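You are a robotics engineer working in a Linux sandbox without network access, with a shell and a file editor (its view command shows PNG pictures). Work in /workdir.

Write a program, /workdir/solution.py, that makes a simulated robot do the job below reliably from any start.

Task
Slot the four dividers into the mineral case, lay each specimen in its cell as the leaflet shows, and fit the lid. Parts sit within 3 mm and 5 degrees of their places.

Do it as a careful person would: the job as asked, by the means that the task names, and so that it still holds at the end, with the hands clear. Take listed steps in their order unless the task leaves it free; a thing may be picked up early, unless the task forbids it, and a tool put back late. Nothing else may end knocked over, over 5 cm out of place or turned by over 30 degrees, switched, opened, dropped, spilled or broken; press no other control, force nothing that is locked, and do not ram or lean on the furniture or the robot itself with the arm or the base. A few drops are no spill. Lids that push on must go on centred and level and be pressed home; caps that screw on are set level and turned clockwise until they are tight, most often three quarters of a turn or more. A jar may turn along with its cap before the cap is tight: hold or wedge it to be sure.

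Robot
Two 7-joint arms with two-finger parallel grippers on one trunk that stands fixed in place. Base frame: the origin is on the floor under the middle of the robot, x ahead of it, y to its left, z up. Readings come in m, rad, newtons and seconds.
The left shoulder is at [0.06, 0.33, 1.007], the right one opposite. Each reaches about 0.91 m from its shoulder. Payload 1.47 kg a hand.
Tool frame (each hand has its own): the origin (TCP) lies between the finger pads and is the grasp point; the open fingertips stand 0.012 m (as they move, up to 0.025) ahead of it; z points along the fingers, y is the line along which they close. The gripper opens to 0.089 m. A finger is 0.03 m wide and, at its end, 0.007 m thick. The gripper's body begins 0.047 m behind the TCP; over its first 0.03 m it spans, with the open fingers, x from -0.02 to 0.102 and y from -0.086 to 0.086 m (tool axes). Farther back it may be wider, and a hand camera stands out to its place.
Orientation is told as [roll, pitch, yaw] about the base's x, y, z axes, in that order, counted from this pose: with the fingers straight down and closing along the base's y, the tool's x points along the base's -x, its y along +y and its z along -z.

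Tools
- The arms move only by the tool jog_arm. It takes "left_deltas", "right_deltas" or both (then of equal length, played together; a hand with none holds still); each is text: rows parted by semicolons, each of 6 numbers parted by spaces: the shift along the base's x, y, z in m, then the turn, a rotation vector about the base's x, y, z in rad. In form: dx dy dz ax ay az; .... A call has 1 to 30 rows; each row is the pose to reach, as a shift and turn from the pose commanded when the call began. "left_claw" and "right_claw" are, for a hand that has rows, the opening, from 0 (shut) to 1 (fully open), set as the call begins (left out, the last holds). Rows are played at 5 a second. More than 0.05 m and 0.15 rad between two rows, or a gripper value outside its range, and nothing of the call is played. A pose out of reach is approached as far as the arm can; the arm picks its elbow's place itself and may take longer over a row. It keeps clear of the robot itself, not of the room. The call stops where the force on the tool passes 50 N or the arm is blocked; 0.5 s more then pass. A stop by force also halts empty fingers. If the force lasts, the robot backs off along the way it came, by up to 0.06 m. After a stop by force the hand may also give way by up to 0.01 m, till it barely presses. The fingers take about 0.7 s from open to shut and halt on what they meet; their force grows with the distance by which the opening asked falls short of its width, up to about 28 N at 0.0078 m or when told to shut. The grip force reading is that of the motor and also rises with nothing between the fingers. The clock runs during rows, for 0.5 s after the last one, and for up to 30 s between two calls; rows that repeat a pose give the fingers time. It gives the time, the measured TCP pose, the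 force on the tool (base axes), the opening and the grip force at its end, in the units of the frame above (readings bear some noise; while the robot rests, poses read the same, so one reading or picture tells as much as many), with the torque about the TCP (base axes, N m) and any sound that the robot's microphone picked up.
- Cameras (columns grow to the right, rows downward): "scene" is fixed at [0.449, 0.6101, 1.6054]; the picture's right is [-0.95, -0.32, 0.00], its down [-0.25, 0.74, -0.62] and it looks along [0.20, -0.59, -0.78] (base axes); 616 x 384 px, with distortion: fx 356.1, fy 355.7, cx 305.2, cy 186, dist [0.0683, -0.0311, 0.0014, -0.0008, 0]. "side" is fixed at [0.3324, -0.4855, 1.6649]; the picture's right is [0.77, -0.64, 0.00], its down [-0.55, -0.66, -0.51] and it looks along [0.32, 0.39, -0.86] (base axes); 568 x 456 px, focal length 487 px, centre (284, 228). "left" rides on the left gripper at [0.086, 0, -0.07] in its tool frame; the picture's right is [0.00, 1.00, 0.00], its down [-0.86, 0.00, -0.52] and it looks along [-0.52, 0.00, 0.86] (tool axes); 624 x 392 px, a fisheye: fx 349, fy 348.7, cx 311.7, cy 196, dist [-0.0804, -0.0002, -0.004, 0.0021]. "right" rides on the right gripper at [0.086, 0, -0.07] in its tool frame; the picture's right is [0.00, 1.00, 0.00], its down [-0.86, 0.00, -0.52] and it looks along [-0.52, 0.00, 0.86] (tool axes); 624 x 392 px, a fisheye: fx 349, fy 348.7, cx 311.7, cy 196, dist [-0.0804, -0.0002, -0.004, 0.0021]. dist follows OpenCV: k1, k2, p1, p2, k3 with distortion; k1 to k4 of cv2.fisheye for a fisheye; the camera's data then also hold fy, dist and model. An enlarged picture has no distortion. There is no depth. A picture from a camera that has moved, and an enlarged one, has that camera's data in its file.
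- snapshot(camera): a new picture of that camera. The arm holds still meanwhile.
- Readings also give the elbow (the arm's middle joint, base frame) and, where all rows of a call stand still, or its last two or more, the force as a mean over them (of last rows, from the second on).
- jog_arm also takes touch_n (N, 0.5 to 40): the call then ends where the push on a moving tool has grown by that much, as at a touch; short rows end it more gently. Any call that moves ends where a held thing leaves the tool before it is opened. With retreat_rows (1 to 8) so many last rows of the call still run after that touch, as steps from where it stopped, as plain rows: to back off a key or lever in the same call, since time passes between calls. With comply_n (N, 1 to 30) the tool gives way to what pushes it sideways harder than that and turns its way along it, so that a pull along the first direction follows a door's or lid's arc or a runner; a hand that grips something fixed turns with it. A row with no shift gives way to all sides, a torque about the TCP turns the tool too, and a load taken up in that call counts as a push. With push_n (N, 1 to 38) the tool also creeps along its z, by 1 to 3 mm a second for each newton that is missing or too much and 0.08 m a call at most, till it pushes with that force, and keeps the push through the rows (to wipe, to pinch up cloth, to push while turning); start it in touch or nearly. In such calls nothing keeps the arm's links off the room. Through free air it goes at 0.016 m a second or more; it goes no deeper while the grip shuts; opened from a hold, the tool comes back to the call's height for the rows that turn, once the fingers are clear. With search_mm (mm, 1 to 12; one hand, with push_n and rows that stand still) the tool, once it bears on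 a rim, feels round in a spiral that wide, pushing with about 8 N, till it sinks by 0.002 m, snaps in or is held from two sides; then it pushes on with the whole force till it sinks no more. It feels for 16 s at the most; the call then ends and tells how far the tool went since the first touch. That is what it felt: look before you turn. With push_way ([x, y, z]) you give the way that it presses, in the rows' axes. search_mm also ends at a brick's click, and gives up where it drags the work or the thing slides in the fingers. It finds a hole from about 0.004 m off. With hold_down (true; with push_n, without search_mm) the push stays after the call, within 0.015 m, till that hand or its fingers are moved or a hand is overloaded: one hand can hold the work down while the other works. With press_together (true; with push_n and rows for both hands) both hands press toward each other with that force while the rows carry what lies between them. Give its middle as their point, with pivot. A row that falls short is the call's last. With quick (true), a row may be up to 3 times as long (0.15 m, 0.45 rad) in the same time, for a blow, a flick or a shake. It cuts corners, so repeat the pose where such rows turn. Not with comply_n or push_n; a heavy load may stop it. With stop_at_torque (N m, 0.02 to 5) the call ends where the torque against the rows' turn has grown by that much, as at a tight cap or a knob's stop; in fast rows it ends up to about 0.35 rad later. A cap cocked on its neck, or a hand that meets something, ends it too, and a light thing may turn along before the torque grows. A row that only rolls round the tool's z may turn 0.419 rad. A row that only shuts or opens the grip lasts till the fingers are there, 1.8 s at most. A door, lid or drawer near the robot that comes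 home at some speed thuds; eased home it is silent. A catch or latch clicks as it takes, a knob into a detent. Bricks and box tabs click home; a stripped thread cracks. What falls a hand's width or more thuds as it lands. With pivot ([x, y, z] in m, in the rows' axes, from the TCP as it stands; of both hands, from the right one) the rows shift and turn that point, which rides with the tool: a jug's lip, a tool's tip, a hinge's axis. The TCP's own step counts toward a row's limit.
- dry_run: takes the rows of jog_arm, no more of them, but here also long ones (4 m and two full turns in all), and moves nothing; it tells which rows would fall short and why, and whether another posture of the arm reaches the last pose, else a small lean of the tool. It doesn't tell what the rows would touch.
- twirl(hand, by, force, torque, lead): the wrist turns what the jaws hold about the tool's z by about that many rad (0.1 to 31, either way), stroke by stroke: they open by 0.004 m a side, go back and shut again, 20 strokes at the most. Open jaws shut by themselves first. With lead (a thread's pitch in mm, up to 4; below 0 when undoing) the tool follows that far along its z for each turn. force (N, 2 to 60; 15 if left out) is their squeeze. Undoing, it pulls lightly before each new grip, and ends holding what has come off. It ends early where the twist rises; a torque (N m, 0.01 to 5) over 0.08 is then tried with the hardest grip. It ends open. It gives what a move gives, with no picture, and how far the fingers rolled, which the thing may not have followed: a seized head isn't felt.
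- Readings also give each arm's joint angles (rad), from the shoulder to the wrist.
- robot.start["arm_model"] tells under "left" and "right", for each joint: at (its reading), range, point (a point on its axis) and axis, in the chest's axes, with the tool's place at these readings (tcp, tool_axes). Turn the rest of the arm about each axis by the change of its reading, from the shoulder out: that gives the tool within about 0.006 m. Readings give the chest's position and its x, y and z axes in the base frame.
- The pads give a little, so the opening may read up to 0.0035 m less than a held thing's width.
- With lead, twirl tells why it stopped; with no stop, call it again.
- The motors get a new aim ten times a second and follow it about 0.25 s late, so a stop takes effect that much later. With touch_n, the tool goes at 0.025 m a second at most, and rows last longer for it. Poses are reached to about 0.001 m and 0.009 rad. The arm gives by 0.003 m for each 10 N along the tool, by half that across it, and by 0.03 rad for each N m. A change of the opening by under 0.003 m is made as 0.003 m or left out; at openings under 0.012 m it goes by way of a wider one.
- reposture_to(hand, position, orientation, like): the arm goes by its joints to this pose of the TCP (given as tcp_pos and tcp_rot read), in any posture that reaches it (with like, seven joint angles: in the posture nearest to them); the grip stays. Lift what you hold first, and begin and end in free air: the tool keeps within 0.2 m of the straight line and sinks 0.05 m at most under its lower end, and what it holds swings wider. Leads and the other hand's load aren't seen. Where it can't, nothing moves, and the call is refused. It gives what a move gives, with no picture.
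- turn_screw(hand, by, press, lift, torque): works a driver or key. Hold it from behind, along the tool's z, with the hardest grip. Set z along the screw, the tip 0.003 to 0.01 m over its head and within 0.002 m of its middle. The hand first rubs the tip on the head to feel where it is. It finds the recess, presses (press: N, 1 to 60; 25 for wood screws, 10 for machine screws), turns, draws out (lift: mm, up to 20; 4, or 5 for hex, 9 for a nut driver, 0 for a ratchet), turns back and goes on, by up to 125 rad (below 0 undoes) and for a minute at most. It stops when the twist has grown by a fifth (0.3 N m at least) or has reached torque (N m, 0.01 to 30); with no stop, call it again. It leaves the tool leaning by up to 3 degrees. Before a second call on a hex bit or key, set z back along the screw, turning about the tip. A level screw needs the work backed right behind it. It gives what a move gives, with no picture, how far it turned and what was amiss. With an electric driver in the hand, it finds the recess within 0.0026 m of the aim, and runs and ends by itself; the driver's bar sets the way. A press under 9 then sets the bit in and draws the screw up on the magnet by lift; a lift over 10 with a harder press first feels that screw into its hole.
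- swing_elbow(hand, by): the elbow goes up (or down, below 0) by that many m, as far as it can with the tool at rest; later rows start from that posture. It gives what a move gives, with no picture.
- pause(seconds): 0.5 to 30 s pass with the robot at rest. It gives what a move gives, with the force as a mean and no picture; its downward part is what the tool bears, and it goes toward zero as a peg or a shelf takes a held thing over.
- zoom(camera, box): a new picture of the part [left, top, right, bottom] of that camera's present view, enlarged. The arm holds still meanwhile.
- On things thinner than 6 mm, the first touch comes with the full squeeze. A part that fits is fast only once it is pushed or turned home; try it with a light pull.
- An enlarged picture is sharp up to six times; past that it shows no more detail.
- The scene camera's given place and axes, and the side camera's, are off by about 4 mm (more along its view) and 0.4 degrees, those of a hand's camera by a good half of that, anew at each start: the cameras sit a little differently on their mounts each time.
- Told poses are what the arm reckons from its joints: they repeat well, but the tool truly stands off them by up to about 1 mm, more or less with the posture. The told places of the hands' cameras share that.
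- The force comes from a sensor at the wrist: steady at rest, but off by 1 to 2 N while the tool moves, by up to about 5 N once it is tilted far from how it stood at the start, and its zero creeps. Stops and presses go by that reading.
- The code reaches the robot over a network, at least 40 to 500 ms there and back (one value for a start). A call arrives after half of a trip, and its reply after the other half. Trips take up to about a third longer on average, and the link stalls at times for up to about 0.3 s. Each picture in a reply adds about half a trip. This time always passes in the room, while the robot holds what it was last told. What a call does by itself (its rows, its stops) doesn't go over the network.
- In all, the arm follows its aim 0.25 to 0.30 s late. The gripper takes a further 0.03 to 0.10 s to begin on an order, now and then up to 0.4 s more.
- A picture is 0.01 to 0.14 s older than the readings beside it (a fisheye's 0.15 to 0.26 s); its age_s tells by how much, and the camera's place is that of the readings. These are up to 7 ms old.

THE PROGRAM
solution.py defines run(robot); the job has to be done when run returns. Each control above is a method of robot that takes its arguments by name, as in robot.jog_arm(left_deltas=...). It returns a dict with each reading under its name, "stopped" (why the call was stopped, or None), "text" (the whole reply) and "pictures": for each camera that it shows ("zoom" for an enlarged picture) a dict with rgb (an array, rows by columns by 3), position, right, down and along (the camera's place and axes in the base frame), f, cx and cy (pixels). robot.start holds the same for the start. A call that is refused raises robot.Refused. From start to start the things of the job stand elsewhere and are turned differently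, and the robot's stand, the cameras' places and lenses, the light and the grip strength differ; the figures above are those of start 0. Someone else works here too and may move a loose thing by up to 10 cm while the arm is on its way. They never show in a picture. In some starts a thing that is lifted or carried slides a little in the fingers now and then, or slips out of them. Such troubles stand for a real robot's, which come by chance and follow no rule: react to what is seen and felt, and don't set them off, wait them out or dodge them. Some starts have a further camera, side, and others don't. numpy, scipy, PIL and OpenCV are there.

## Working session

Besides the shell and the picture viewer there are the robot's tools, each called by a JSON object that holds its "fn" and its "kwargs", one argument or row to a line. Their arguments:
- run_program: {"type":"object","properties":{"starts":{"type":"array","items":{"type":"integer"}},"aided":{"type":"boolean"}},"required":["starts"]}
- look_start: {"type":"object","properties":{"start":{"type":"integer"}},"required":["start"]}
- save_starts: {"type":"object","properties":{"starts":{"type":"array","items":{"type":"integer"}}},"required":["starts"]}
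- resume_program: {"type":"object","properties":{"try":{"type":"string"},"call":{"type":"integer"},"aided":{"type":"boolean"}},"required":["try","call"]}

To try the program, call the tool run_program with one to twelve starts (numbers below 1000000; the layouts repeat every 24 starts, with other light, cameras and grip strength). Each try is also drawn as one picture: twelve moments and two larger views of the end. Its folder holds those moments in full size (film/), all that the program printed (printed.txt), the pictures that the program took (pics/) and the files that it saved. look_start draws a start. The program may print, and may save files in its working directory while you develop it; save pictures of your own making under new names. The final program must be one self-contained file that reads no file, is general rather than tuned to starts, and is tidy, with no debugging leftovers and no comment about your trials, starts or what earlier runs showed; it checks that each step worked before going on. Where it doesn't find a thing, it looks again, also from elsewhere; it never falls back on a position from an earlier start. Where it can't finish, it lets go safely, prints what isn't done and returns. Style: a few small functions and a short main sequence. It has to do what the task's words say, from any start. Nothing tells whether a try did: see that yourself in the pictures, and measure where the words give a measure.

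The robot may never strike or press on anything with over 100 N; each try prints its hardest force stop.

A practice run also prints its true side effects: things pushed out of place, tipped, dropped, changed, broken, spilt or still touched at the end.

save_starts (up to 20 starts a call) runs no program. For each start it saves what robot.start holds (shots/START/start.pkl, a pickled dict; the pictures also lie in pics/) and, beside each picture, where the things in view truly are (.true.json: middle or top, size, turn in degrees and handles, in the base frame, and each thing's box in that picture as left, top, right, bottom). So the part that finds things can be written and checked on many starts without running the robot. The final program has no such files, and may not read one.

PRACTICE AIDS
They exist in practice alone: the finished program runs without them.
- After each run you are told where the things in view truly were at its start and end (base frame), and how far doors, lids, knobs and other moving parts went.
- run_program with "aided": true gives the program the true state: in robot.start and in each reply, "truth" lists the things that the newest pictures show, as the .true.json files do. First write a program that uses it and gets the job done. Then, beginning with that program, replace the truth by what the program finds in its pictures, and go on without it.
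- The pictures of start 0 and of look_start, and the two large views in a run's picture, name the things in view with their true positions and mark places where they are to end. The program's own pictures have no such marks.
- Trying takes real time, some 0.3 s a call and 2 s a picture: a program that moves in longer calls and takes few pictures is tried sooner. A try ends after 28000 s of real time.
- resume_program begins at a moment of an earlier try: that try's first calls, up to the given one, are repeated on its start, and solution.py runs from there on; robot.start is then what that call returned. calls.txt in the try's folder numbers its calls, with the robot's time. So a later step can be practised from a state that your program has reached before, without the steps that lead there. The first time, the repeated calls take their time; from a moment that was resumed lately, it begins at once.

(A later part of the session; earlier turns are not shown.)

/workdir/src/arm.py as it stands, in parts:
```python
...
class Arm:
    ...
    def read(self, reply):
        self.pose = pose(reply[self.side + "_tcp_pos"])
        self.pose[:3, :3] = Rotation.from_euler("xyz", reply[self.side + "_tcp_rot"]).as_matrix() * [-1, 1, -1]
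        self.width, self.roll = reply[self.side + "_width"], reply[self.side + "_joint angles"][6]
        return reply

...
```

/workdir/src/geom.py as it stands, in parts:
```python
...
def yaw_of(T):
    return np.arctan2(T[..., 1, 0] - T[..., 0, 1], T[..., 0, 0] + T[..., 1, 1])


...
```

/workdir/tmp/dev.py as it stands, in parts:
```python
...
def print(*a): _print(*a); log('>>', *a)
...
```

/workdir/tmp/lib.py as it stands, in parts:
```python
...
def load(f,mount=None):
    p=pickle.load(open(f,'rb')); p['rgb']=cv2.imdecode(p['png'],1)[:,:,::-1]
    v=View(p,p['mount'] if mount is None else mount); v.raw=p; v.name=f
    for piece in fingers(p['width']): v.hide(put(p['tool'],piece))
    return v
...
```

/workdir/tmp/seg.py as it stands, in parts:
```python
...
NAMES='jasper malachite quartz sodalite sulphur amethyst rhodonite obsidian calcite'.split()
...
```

View /workdir/tmp/v1.png

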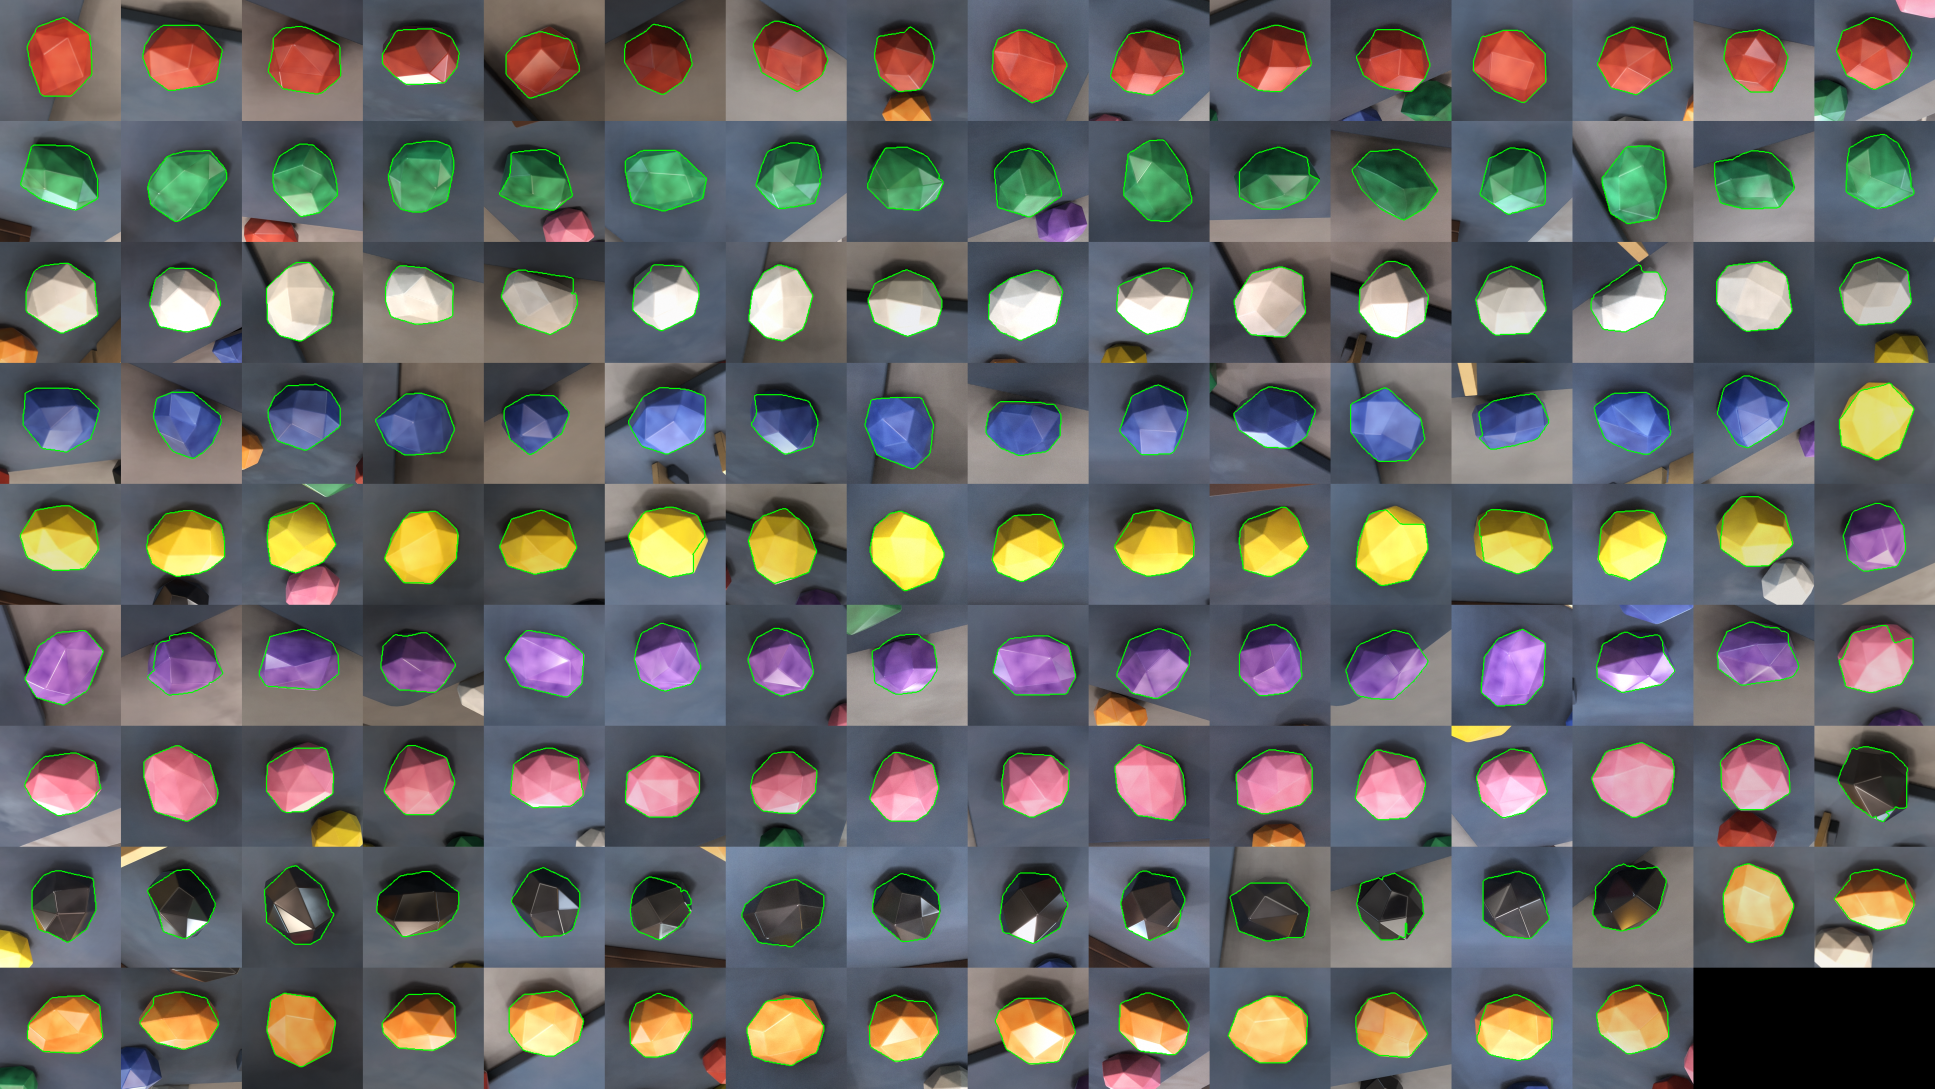

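```bash
cd /workdir; sed -i '1s/.split("if __name__")\[0\]/.rsplit("if __name__",1)[0]/' tmp/model3.py; time python3 tmp/model3.py
```

```text
   jasper _start2 tilt 27 26.5 0.155 9000.0
   jasper _start8 tilt 23 22.4 0.169 9000.0
jasper 25 med 0.024 out 0.032 z [-10.6 -10.3 -10.1  -6.5  -6.2  -6.1  -6.1  -6.   -5.9  -5.2  -4.9  -4.4   1.7   2.    2.    2.9   3.    3.1   4.    4.3   4.8  10.3  11.   11.5  11.7]
   malachite _start6 tilt 85 85.4 0.151 9000.0
malachite 26 med 0.023 out 0.027 z [-10.6 -10.6 -10.5 -10.5 -10.5 -10.5  -7.3  -6.8  -4.7  -4.4  -4.3  -4.2   1.6   1.9   2.4   2.7   2.9   3.6   4.3   4.8   4.8   4.9   8.   10.4  10.4  11.3]
   quartz start11 tilt 21 21.3 0.101 9000.0
   quartz start16 tilt 53 52.3 0.177 9000.0
   quartz _start3 tilt 28 27.3 0.151 0.263
   quartz _start6 tilt 19 18.7 0.123 0.281
   quartz _start8 tilt 42 41.8 0.209 0.313
quartz 26 med 0.02 out 0.033 z [-10.7 -10.6 -10.4 -10.4 -10.4 -10.2  -9.9  -6.7  -6.1  -5.6  -5.5  -5.4  -4.4  -4.3  -3.4   2.4   3.1   3.4   4.3   4.4   4.7   4.9   9.3   9.8  10.3  11.1]
   sodalite start10 tilt 30 29.9 0.149 9000.0
   sodalite start16 tilt 24 23.5 0.182 9000.0
   sodalite _start4 tilt 40 39.7 0.127 9000.0
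   sodalite _start7 tilt 35 36.8 0.2 9000.0
sodalite 24 med 0.026 out 0.02 z [-10.2 -10.1 -10.1 -10.  -10.   -7.1  -6.7  -6.7  -6.3  -5.9  -5.1  -4.7  -3.1   2.1   3.    3.1   3.7   4.    4.3   4.4   8.4  10.3  10.8  11.9]
   sulphur _start2 tilt 29 29.1 0.15 9000.0
   sulphur _start3 tilt 39 38.8 0.169 9000.0
sulphur 22 med 0.02 out 0.027 z [-10.6 -10.6 -10.4 -10.   -7.3  -6.7  -6.6  -6.5  -4.8  -4.6  -3.9   2.3   2.7   2.9   4.3   4.3   4.8   5.    8.9   9.8  10.3  10.7]
   amethyst start10 tilt 8 7.9 0.129 9000.0
   amethyst start11 tilt 85 86.0 0.134 9000.0
   amethyst _start4 tilt 22 21.7 0.127 0.308
amethyst 22 med 0.025 out 0.035 z [-10.6 -10.6 -10.6 -10.5 -10.5 -10.3  -7.4  -6.3  -5.7  -5.   -4.7   2.1   2.6   2.7   2.8   4.2   4.4   5.2   8.2   9.9  10.3  11.1]
   rhodonite _start0 tilt 24 22.4 0.11 9000.0
rhodonite 23 med 0.018 out 0.02 z [-10.3 -10.3 -10.3 -10.1  -7.3  -7.1  -5.5  -5.4  -4.8  -4.8  -4.6   2.1   2.3   3.3   3.7   3.7   3.9   4.1   8.7   9.7   9.7  10.5  10.9]
   obsidian _start1 tilt 26 26.3 0.145 9000.0
   obsidian _start9 tilt 26 26.9 0.17 0.283
obsidian 23 med 0.033 out 0.07 z [-10.7 -10.6 -10.5 -10.5 -10.4  -6.2  -5.6  -4.7  -4.6  -3.7  -3.5   1.6   1.9   2.4   2.6   3.1   3.6   4.3   5.    9.4   9.6  11.6  11.7]
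   calcite _start5 tilt 27 26.9 0.168 9000.0
calcite 23 med 0.02 out 0.032 z [-10.5 -10.5 -10.4 -10.3 -10.2 -10.1  -6.4  -5.8  -4.9  -3.9  -3.7   1.6   1.7   1.8   1.9   3.1   3.9   3.9   5.2   8.2   8.9  10.4  11.1]
real	0m26.345s
user	0m28.652s
sys	0m1.274s
```

View /workdir/tmp/v1.png

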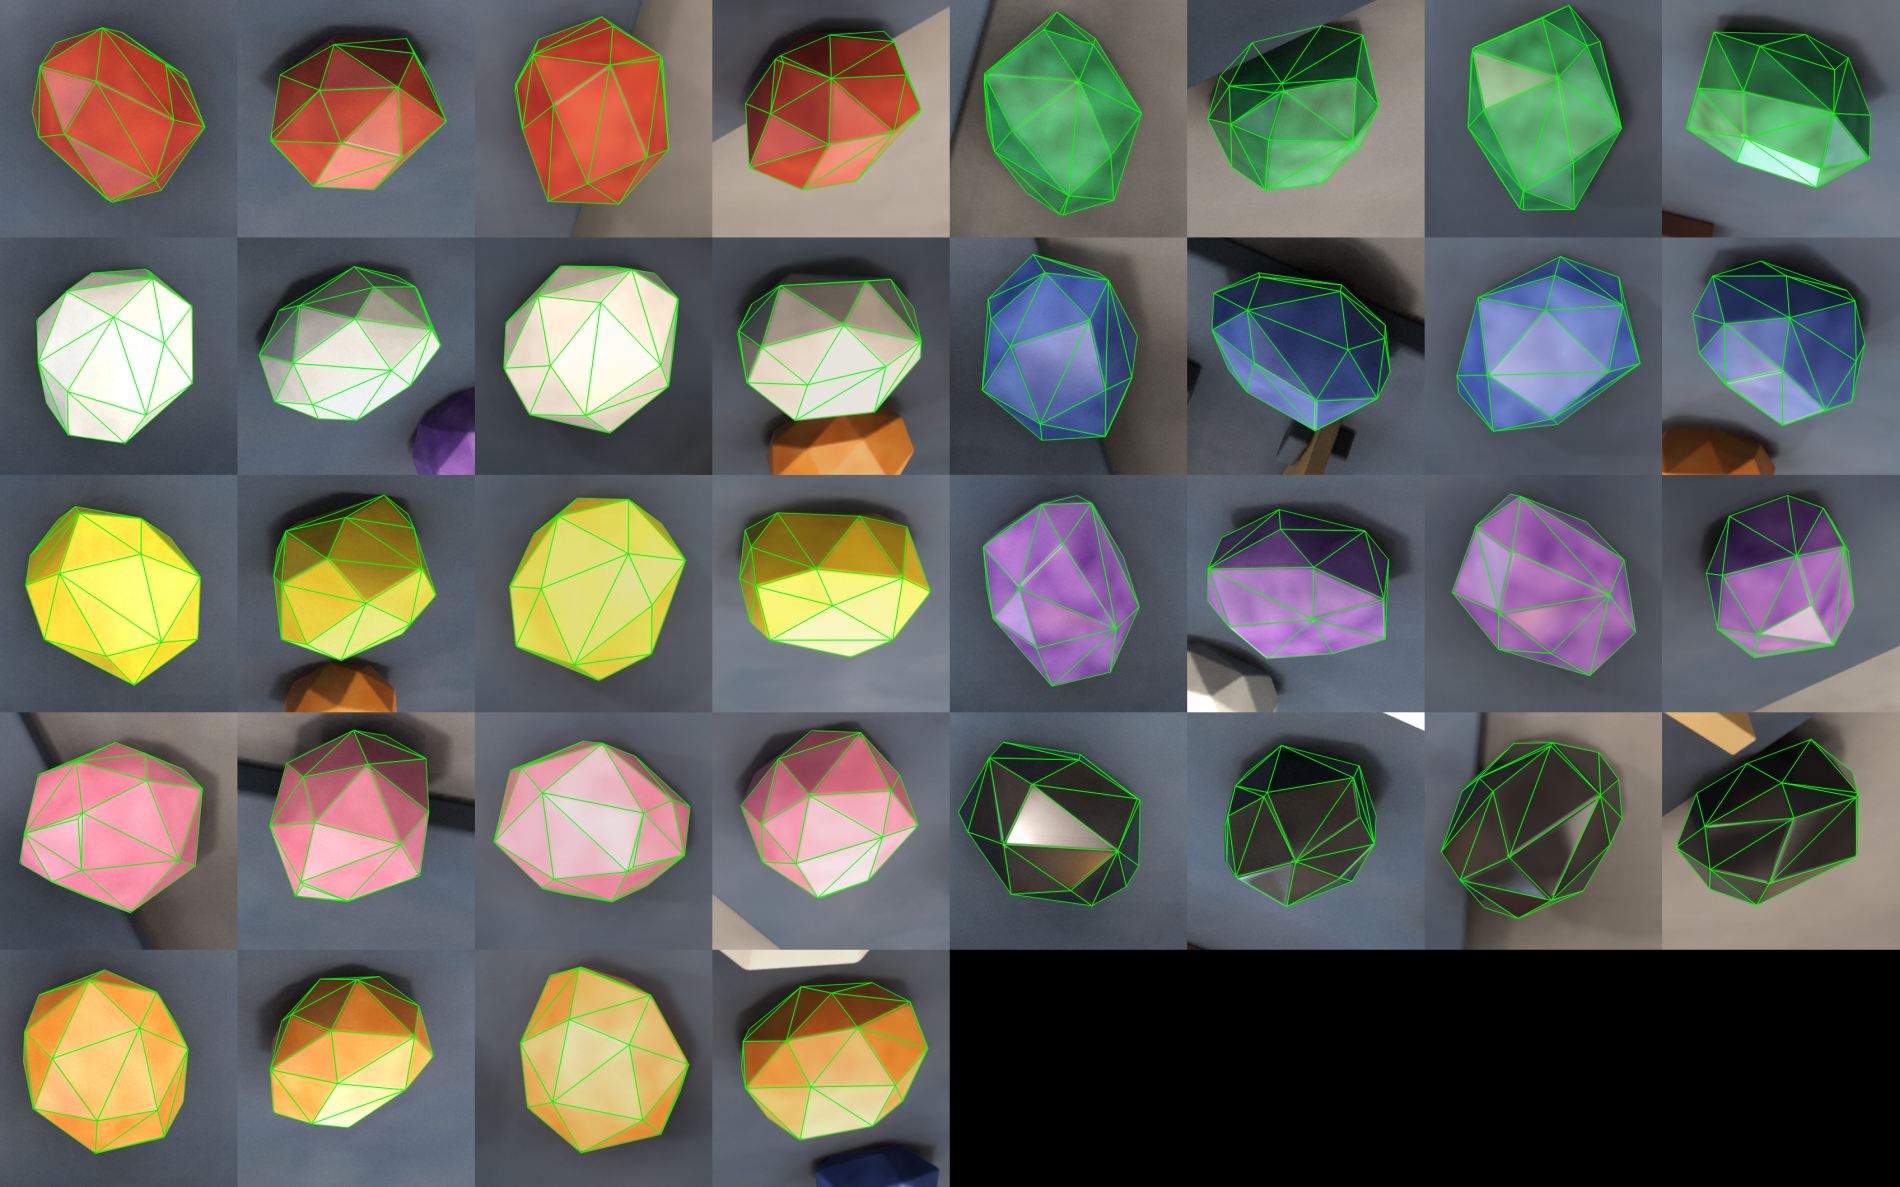

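```bash
cd /workdir; cat > tmp/leaf.py <<'E'
exec(open('/workdir/tmp/seg.py').read().rsplit("if __name__",1)[0])
mods,data=pickle.load(open('tmp/mod3.pkl','rb'))
CELLS=[(a*.06,b*.068) for a in(1,0,-1) for b in (1,0,-1)]
# default lay-out positions give the body origin
for n in NAMES:
    V=mods[n]; h=ConvexHull(V); c=V.mean(0); vol=[abs(np.linalg.det(V[s]-c)) for s in h.simplices]; com=np.average([(V[s].sum(0)+c)/4 for s in h.simplices],0,vol)
    d=[(i['run'][-7:],(i['T'][:2,3]*1e3).round(1),round(np.degrees(yaw_of(i['T'])),1)) for i in data[n] if abs(yaw_of(i['T']))<.04]
    print(n,'bbox',((V.max(0)+V.min(0))/2*1e3).round(1),(np.ptp(V,axis=0)*1e3).round(1),'com',(com*1e3).round(1),d[:3])
im=cv2.imread('runs/005_start0/b2.png'); g=cv2.GaussianBlur(im,(0,0),.7).astype(float).sum(2)
m=np.uint8(g<330); n,lab,st,_=cv2.connectedComponentsWithStats(m); k=lab[200,265]; ys,xs=np.nonzero(lab==k)
q=cv2.approxPolyDP(cv2.convexHull(np.c_[xs,ys]),5,True)[:,0]; print(q)
q=np.float32(sorted(q,key=lambda p:(p[1]>300,p[0])))+np.float32([[-.5,-.5],[.5,-.5],[-.5,.5],[.5,.5]])
S=5000; W=lambda xy:np.c_[600-xy[:,1]*S,550-xy[:,0]*S]
H=cv2.getPerspectiveTransform(q,np.float32(W(np.array([[-.099,-.111],[-.099,.111],[.099,-.111],[.099,.111]]))))
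o=cv2.warpPerspective(im,H,(1200,1100),flags=cv2.INTER_CUBIC); cv2.imwrite('tmp/leaf_rect.png',o)
for n,c in zip(NAMES,CELLS):
    cv2.polylines(o,[cv2.convexHull(np.int32(W(mods[n][:,:2]+c)))],True,(0,255,0),1,cv2.LINE_AA); cv2.drawMarker(o,tuple(np.int32(W(np.array([c]))[0])),(0,255,255))
cv2.imwrite('tmp/v1.png',o)
E
python3 tmp/leaf.py
```

```text
jasper bbox [-0.  -0.1  0.6] [28.9 35.  22.3] com [-0.1 -0.1 -0. ] [('_start3', array([ 632.3, -433.1]), np.float64(-0.1))]
malachite bbox [-1.6  0.2  0.3] [30.3 37.4 21.9] com [-0.2 -0.  -0.9] [('start11', array([ 563.5, -135.2]), np.float64(-0.1)), ('start16', array([ 613. , -335.7]), np.float64(-0.1)), ('_start2', array([ 562.9, -134.3]), np.float64(0.3))]
quartz bbox [-0.3  0.5  0.2] [31.1 33.4 21.8] com [ 0.1 -0.  -0.7] [('_start4', array([ 700.8, -209.7]), np.float64(-0.1)), ('_start7', array([ 701. , -309.2]), np.float64(-0.3))]
sodalite bbox [ 0.5 -0.7  0.8] [31.6 36.7 22.1] com [-0.1  0.2 -0.7] [('start11', array([ 700.2, -283.1]), np.float64(0.4)), ('_start9', array([ 700.9, -281.7]), np.float64(0.6))]
sulphur bbox [ 0.7 -0.4  0. ] [30.2 35.7 21.3] com [ 0.1  0.1 -0.6] [('_start0', array([ 631.6, -185.3]), np.float64(0.1)), ('_start4', array([ 631.6, -136.1]), np.float64(0.2)), ('_start5', array([ 631.9, -135.3]), np.float64(0.1))]
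amethyst bbox [-0.3  0.8  0.2] [27.3 36.1 21.7] com [-0.  -0.2 -0.9] [('_start3', array([ 563.5, -432.5]), np.float64(-0.1)), ('_start5', array([ 563.1, -282.4]), np.float64(-0.1)), ('_start6', array([ 563. , -282.7]), np.float64(-0.2))]
rhodonite bbox [-0.5  0.3  0.3] [30.6 37.6 21.2] com [ 0.1  0.3 -0.7] [('_start1', array([ 563.5, -309.5]), np.float64(0.0)), ('start10', array([ 563.3, -259.4]), np.float64(0.1)), ('start16', array([ 612.7, -409.9]), np.float64(-0.1))]
obsidian bbox [0.1 0.5 0.5] [30.6 36.9 22.4] com [-0.2  0.5 -0.7] [('start10', array([ 701. , -185.3]), np.float64(-0.1)), ('_start2', array([ 700.5, -134.8]), np.float64(-0.1)), ('_start4', array([ 700.5, -135.7]), np.float64(-0.2))]
calcite bbox [ 0.1 -0.4  0.3] [32.5 35.7 21.6] com [ 0.1  0.5 -0.9] [('_start0', array([ 631.8, -259.2]), np.float64(0.6)), ('start10', array([ 632. , -259.4]), np.float64(0.8)), ('_start3', array([ 632. , -359.6]), np.float64(0.6))]
[[487 393]
 [257 394]
 [257 189]
 [486 189]]
```

View /workdir/tmp/v1.png

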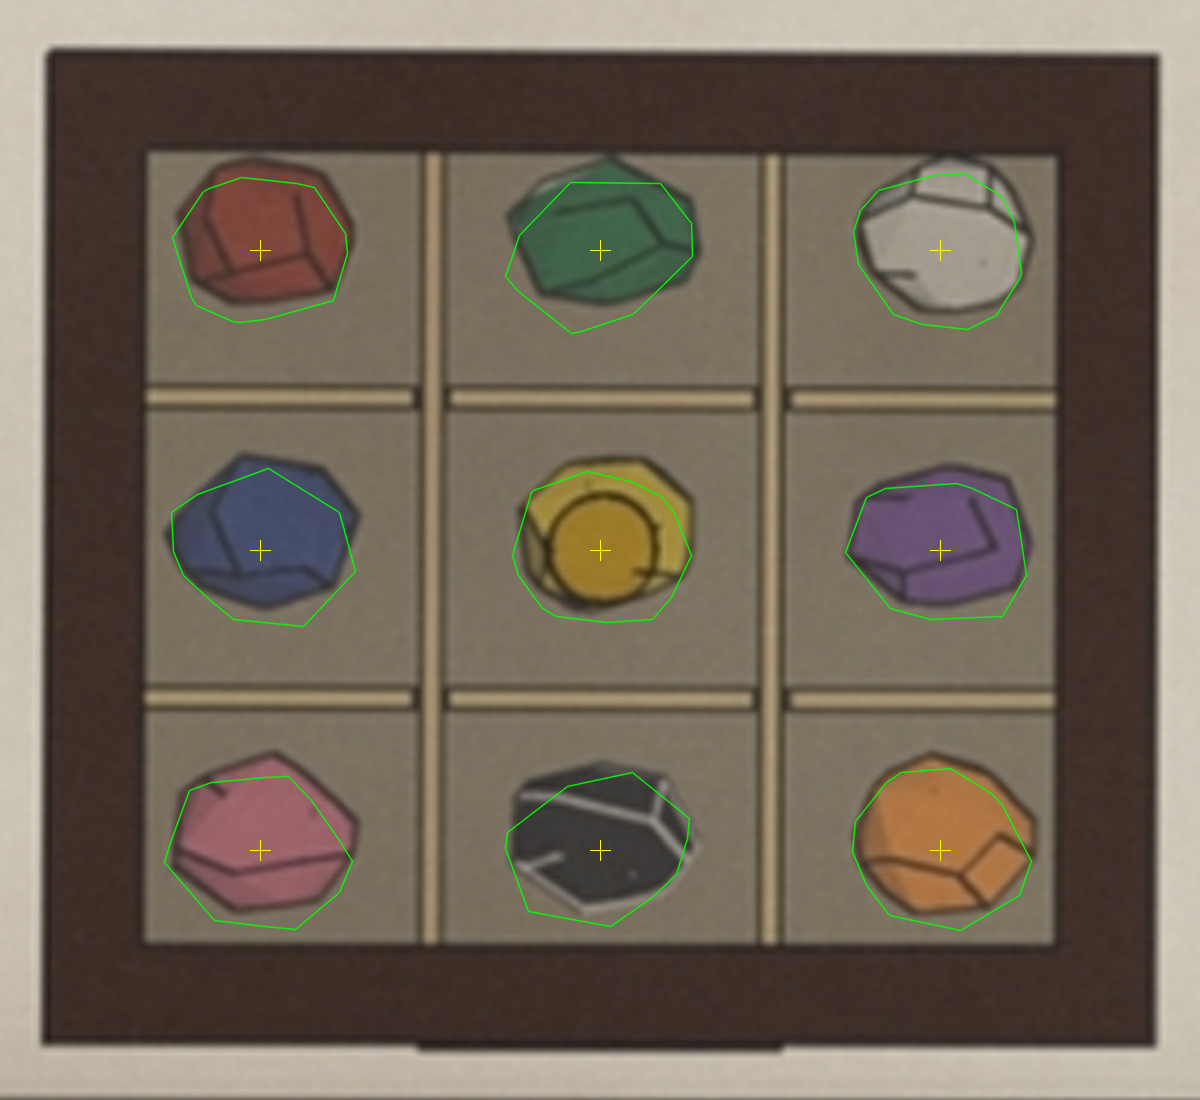

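```bash
cd /workdir; cat build.sh; for f in src/*.py; do echo "#### $f"; cat $f; done
```

```text
#!/bin/bash
cd /workdir; cat "$@" > solution.py; python3 -c "import ast;ast.parse(open('solution.py').read())"
#### src/arm.py


# ---------------------------------------------------------------- arms

def fingers(width):
    """The convex pieces of both fingers at this opening, in the tool's frame."""
    tip = 0.025 - 2.5 * (width - 0.018) ** 2
    return [box(size, (0, side * (width / 2 + out), tip - back)) for side in (-1, 1) for size, out, back in (
        ((0.030, 0.007, 0.037), 0.0035, 0.0185), ((0.015, 0.0055, 0.030), 0.00975, 0.022),
        ((0.024, 0.022, 0.040), 0.010, 0.055))]


class Arm:
    """One arm with its gripper and its camera."""

    def __init__(self, robot, side):
        self.robot, self.side, self.sign = robot, side, 1 if side == "left" else -1
        self.shoulder = np.array([0.06, 0.33 * self.sign, 0]) + robot.start["chest position"]
        self.read(robot.start)
        self.lens, self.mount = robot.start["pictures"][side], np.eye(4)
        self.camera = inv(self.pose) @ camera_pose(self.lens)

    def read(self, reply):
        self.pose = pose(reply[self.side + "_tcp_pos"])
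        self.pose[:3, :3] = Rotation.from_euler("xyz", reply[self.side + "_tcp_rot"]).as_matrix() * [-1, 1, -1]
        self.width, self.roll = reply[self.side + "_width"], reply[self.side + "_joint angles"][6]
        return reply

    def bearing(self, point):
        return np.arctan2(point[..., 1] - self.shoulder[1], point[..., 0] - self.shoulder[0])

    def room(self, T):
        """How far tool poses stay within the arm's reach and the wrist's travel; below 0 is beyond."""
        along = T[..., :3, 2]
        span = T[..., :3, 3] - 0.2468 * along - self.shoulder
        axial = (span * along).sum(-1)
        out = span - axial[..., None] * along
        stretch = np.hypot(axial, norm(out, axis=-1) - 0.076)
        roll = np.arctan2((out * T[..., :3, 1]).sum(-1), (out * T[..., :3, 0]).sum(-1))
        bend = 2 * stretch - 0.245 - np.arcsin(axial / norm(span, axis=-1))
        return np.min([0.644 - stretch, (2.75 - abs(roll)) / 10, (bend - 0.2) / 10], axis=0)

    def jog(self, poses, width=None, **how):
        """Play tool poses as rows; tells why the arm stopped, or None."""
        if width is not None:
            how[self.side + "_claw"] = float(np.clip(width / OPEN, 0, 1))
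        for first in range(0, len(poses), 30):
            rows = [np.r_[T[:3, 3] - self.pose[:3, 3], turn_of(T @ inv(self.pose))] for T in poses[first:first + 30]]
            how[self.side + "_deltas"] = ";".join(" ".join(f"{value:.5f}" for value in row) for row in rows)
            stopped = self.read(self.robot.jog_arm(**how))["stopped"]
            if stopped or apart(self.pose, poses[first:first + 30][-1])[0] > 0.004:
                return stopped or "fell short"
        return None

    def move(self, *goals, pace=1.0, **how):
        """Go through tool poses in straight lines, turning the way that the wrist can."""
        rows, last = [], np.r_[self.pose[:3, 3], attitude(self.pose)]
        middle = self.bearing(last) + self.sign * self.roll
        last[3] = middle + wrap(last[3] - middle)
        for goal in goals:
            new = np.r_[goal[:3, 3], attitude(goal)]
            new[3] = self.bearing(new) + wrap(new[3] - self.bearing(new))
            step = new - last
            count = int(max(norm(step[:3]) / 0.028, (abs(step[3]) + norm(step[4:])) / 0.088) / pace) + 1
            rows += [last + step * (1 - np.cos(np.pi * (i + 1) / count)) / 2 for i in range(count)]
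            last = new
        return self.jog([tool_pose(row[:3], row[3], row[4:]) for row in rows + [last]], **how)

    def zoom(self, frame):
        return self.robot.zoom(camera=self.side, box=frame)["pictures"]["zoom"]

    def look(self, point, span):
        """An enlarged view of what lies within this span about a point, without the fingers."""
        seen = put(inv(self.pose @ self.camera), point)
        size = np.array(self.lens["rgb"].shape[1::-1])
        middle = seen[:2] / norm(seen) * 1.03 * self.lens["f"] + size / 2
        half = np.clip(np.arctan(span / 2 / norm(seen)) * self.lens["f"], 52, 190)
        middle = np.clip(middle, half, size - half)
        picture = self.zoom([int(v) for v in np.r_[middle - half, middle + half]])
        self.pose, view = camera_pose(picture) @ inv(self.camera), View(picture, self.mount)
        for piece in fingers(self.width):
            view.hide(put(self.pose, piece))
        return view

    def facing(self, point, distance, roll=0.0, lean=(0.3, 0)):
        """The tool pose whose camera looks at a point; roll and lean count from the arm's bearing."""
        T = pose(turn=self.bearing(point) * UP) @ tool_pose((0, 0, 0), roll, lean)
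        return nudge(T, point - put(T @ self.camera, distance * UP))

    def park(self):
        self.move(nudge(self.pose, max(0, 1.0 - self.pose[2, 3]) * UP),
                  tool_pose((0.3, 0.62 * self.sign, 1.06), 0.9 * self.sign), width=OPEN)
#### src/consts.py

DOWN = np.diag([1.0, -1, -1, 1])
UP = np.array([0, 0, 1.0])
OPEN = 0.089
#### src/geom.py


# ---------------------------------------------------------------- geometry

def pose(at=(0, 0, 0), turn=(0, 0, 0)):
    """The 4x4 pose with this position and rotation vector."""
    T = np.eye(4)
    T[:3, :3], T[:3, 3] = cv2.Rodrigues(np.array(turn, float))[0], at
    return T


def turn_of(T):
    return Rotation.from_matrix(T[..., :3, :3]).as_rotvec()


def yaw_of(T):
    return np.arctan2(T[..., 1, 0] - T[..., 0, 1], T[..., 0, 0] + T[..., 1, 1])


def put(T, points):
    return np.asarray(points, float) @ T[:3, :3].T + T[:3, 3]


def nudge(T, shift=(0, 0, 0), turn=(0, 0, 0)):
    """T shifted, and turned about its own origin, along the base's axes."""
    return pose(T[:3, 3] + shift, turn) @ pose(-T[:3, 3]) @ T


def apart(A, B):
    """The distance and the angle between two poses."""
    return norm(A[:3, 3] - B[:3, 3]), norm(turn_of(inv(A) @ B))


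def wrap(angle):
    return (angle + np.pi) % (2 * np.pi) - np.pi


def box(size, middle=(0, 0, 0)):
    return np.array(list(product((-.5, .5), repeat=3))) * size + middle


def tool_pose(at, heading, lean=(0, 0)):
    """A hand pointing down: its camera's side faces the heading, its fingers lean along x and y."""
    return pose(at, (lean[1], -lean[0], 0)) @ pose(turn=(0, 0, heading)) @ DOWN


def attitude(T):
    """The heading and the lean of a tool pose."""
    x, y, z = np.moveaxis(T[..., :3, 2], -1, 0)
    ratio = 1 / np.sinc(np.arctan2(np.hypot(x, y), -z) / np.pi)
    return np.stack([yaw_of(T @ DOWN), x * ratio, y * ratio], -1)
#### src/head.py
from itertools import product

import cv2
import numpy as np
from numpy.linalg import inv, norm
from scipy.ndimage import uniform_filter1d
from scipy.optimize import least_squares
from scipy.spatial import ConvexHull
from scipy.spatial.transform import Rotation
#### src/view.py

# ---------------------------------------------------------------- pictures

def camera_pose(picture):
    axes = Rotation.from_matrix(np.c_[picture["right"], picture["down"], picture["along"]])
    return pose(picture["position"], axes.as_rotvec())


class View:
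    """An undistorted picture with the pose of its camera."""

    def __init__(self, picture, mount):
        self.camera = camera_pose(picture) @ mount
        self.f, self.centre = picture["f"], np.array([picture["cx"], picture["cy"]]) - 0.5
        self.rgb = cv2.GaussianBlur(picture["rgb"].astype(np.float32), (0, 0), 0.8)
        self.free = np.ones(self.rgb.shape[:2], np.uint8)

    def pixels(self, points):
        seen = (points - self.camera[:3, 3]) @ self.camera[:3, :3]
        return seen[..., :2] / np.maximum(seen[..., 2:], 1e-3) * self.f + self.centre

    def hide(self, corners, margin=0.002):
        """Leave out the part of the picture that a convex body covers."""
        hull = cv2.convexHull(self.pixels(corners).clip(-2e4, 2e4).astype(np.int32))
        width = 2 * margin * self.f / norm(corners.mean(0) - self.camera[:3, 3])
        cv2.fillConvexPoly(self.free, hull, 0)
        cv2.polylines(self.free, [hull], True, 0, max(1, int(width)))

    def colours(self, pixels):
        """The colours at a 2-d array of pixels, and which of them can be seen."""
        u, v = np.float32(pixels[..., 0]), np.float32(pixels[..., 1])
        return cv2.remap(self.rgb, u, v, cv2.INTER_LINEAR), cv2.remap(self.free, u, v, cv2.INTER_NEAREST) > 0


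def outline(view, T, corners, spacing=9):
    """Points of a convex body on its outline in the picture, their pixels and outward normals."""
    ring = corners[cv2.convexHull(np.float32(view.pixels(put(T, corners))), returnPoints=False)[:, 0]]
    ends = view.pixels(put(T, ring))
    sides = np.roll(ends, -1, 0) - ends
    lengths = norm(sides, axis=1)
    counts = np.minimum(lengths // spacing, 60).astype(int)
    side = np.repeat(np.arange(len(ring)), counts)
    share = np.concatenate([(np.arange(n) + 1) / (n + 1) for n in counts])[:, None]
    points = ring[side] * (1 - share) + np.roll(ring, -1, 0)[side] * share
    return points, view.pixels(put(T, points)), sides[side, ::-1] * [1, -1] / lengths[side, None]


def edges(view, T, corners, tint, reach):
    """Search across a body's outline for where its tint ends, or any colour if it has none.

    Gives the outline's points, the pixels found for them, the normals and how clear each edge is.
    """
    points, pixels, normals = outline(view, T, corners)
    scale = view.f / norm(put(T, corners).mean(0) - view.camera[:3, 3])
    n = int(np.clip(reach * scale, 2, 60)) + 5
    if len(points):
        colour, seen = view.colours(pixels[:, None] + np.arange(-n, n + 1)[:, None] * normals[:, None])
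        keep = seen[:, n - 5:n + 6].all(1)
    if not len(points) or not keep.any():
        return points[:0], pixels[:0], normals[:0], np.zeros(0)
    colour, seen, rows = colour[keep], seen[keep], np.arange(keep.sum())
    level = uniform_filter1d(np.log(colour + 12), 3, axis=1)
    change = level[:, :-8] - level[:, 8:]
    drop = np.clip(3 * norm(change, axis=2) if tint is None else change @ tint, 0, 1) * seen[:, :-8] * seen[:, 8:]
    steep = norm(colour[:, 3:-5] - colour[:, 5:-3], axis=2)
    at = (np.sqrt(steep) * drop)[:, 1:-1].argmax(1) + 1
    for _ in range(2):
        at = np.clip(at + np.argmax([steep[rows, at + i] for i in (-1, 0, 1)], 0) - 1, 1, 2 * n - 9)
    before, peak, after = (steep[rows, at + i] for i in (-1, 0, 1))
    fine = np.clip((after - before) / np.maximum(2 * (2 * peak - before - after), 1e-6), -1, 1)
    found = pixels[keep] + (at + fine + 4 - n)[:, None] * normals[keep]
    return points[keep], found, normals[keep], drop[rows, at]


def fit(views, T, bodies, slack, reaches=(0.006, 0.003, 0.0015, 0.001)):
    """Move the pose T until the outlines of its bodies, (corners, tint), lie on edges in the views.

    slack is how far T may be off, as shifts along and turns about its own axes. Gives the
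    pose and the share of the visible outline that the pictures bear out.
    """
    start, step = T, np.zeros(6)
    for reach in reaches:
        planes = []
        for view, (corners, tint) in product(views, bodies):
            points, found, normals, clear = edges(view, T, corners, tint, reach)
            across = np.c_[normals, -((found - view.centre) * normals).sum(1) / view.f] @ view.camera[:3, :3].T
            across /= norm(across, axis=1, keepdims=True)
            planes.append(np.c_[points, across, across @ view.camera[:3, 3], clear])
        points, across, offset, clear = np.split(np.vstack(planes), [3, 6, 7], axis=1)
        if len(points) < 12:
            return start, 0.0
        for _ in range(4):
            miss = (put(T, points) * across).sum(1) - offset[:, 0]
            local = across @ T[:3, :3]
            slope = np.c_[across @ start[:3, :3], np.cross(points, local)] * slack
            weight = (clear[:, 0] > 0.3) * clear[:, 0] / (1 + (miss / (reach / 4)) ** 2) ** 2 / (reach / 2) ** 2
            step = step - np.linalg.solve(slope.T * weight @ slope + np.eye(6), slope.T @ (weight * miss) + step)
            T = start @ pose(*np.split(step * slack, 2))
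    return T, np.mean((abs(miss) < 0.0005) & (clear[:, 0] > 0.3))
```

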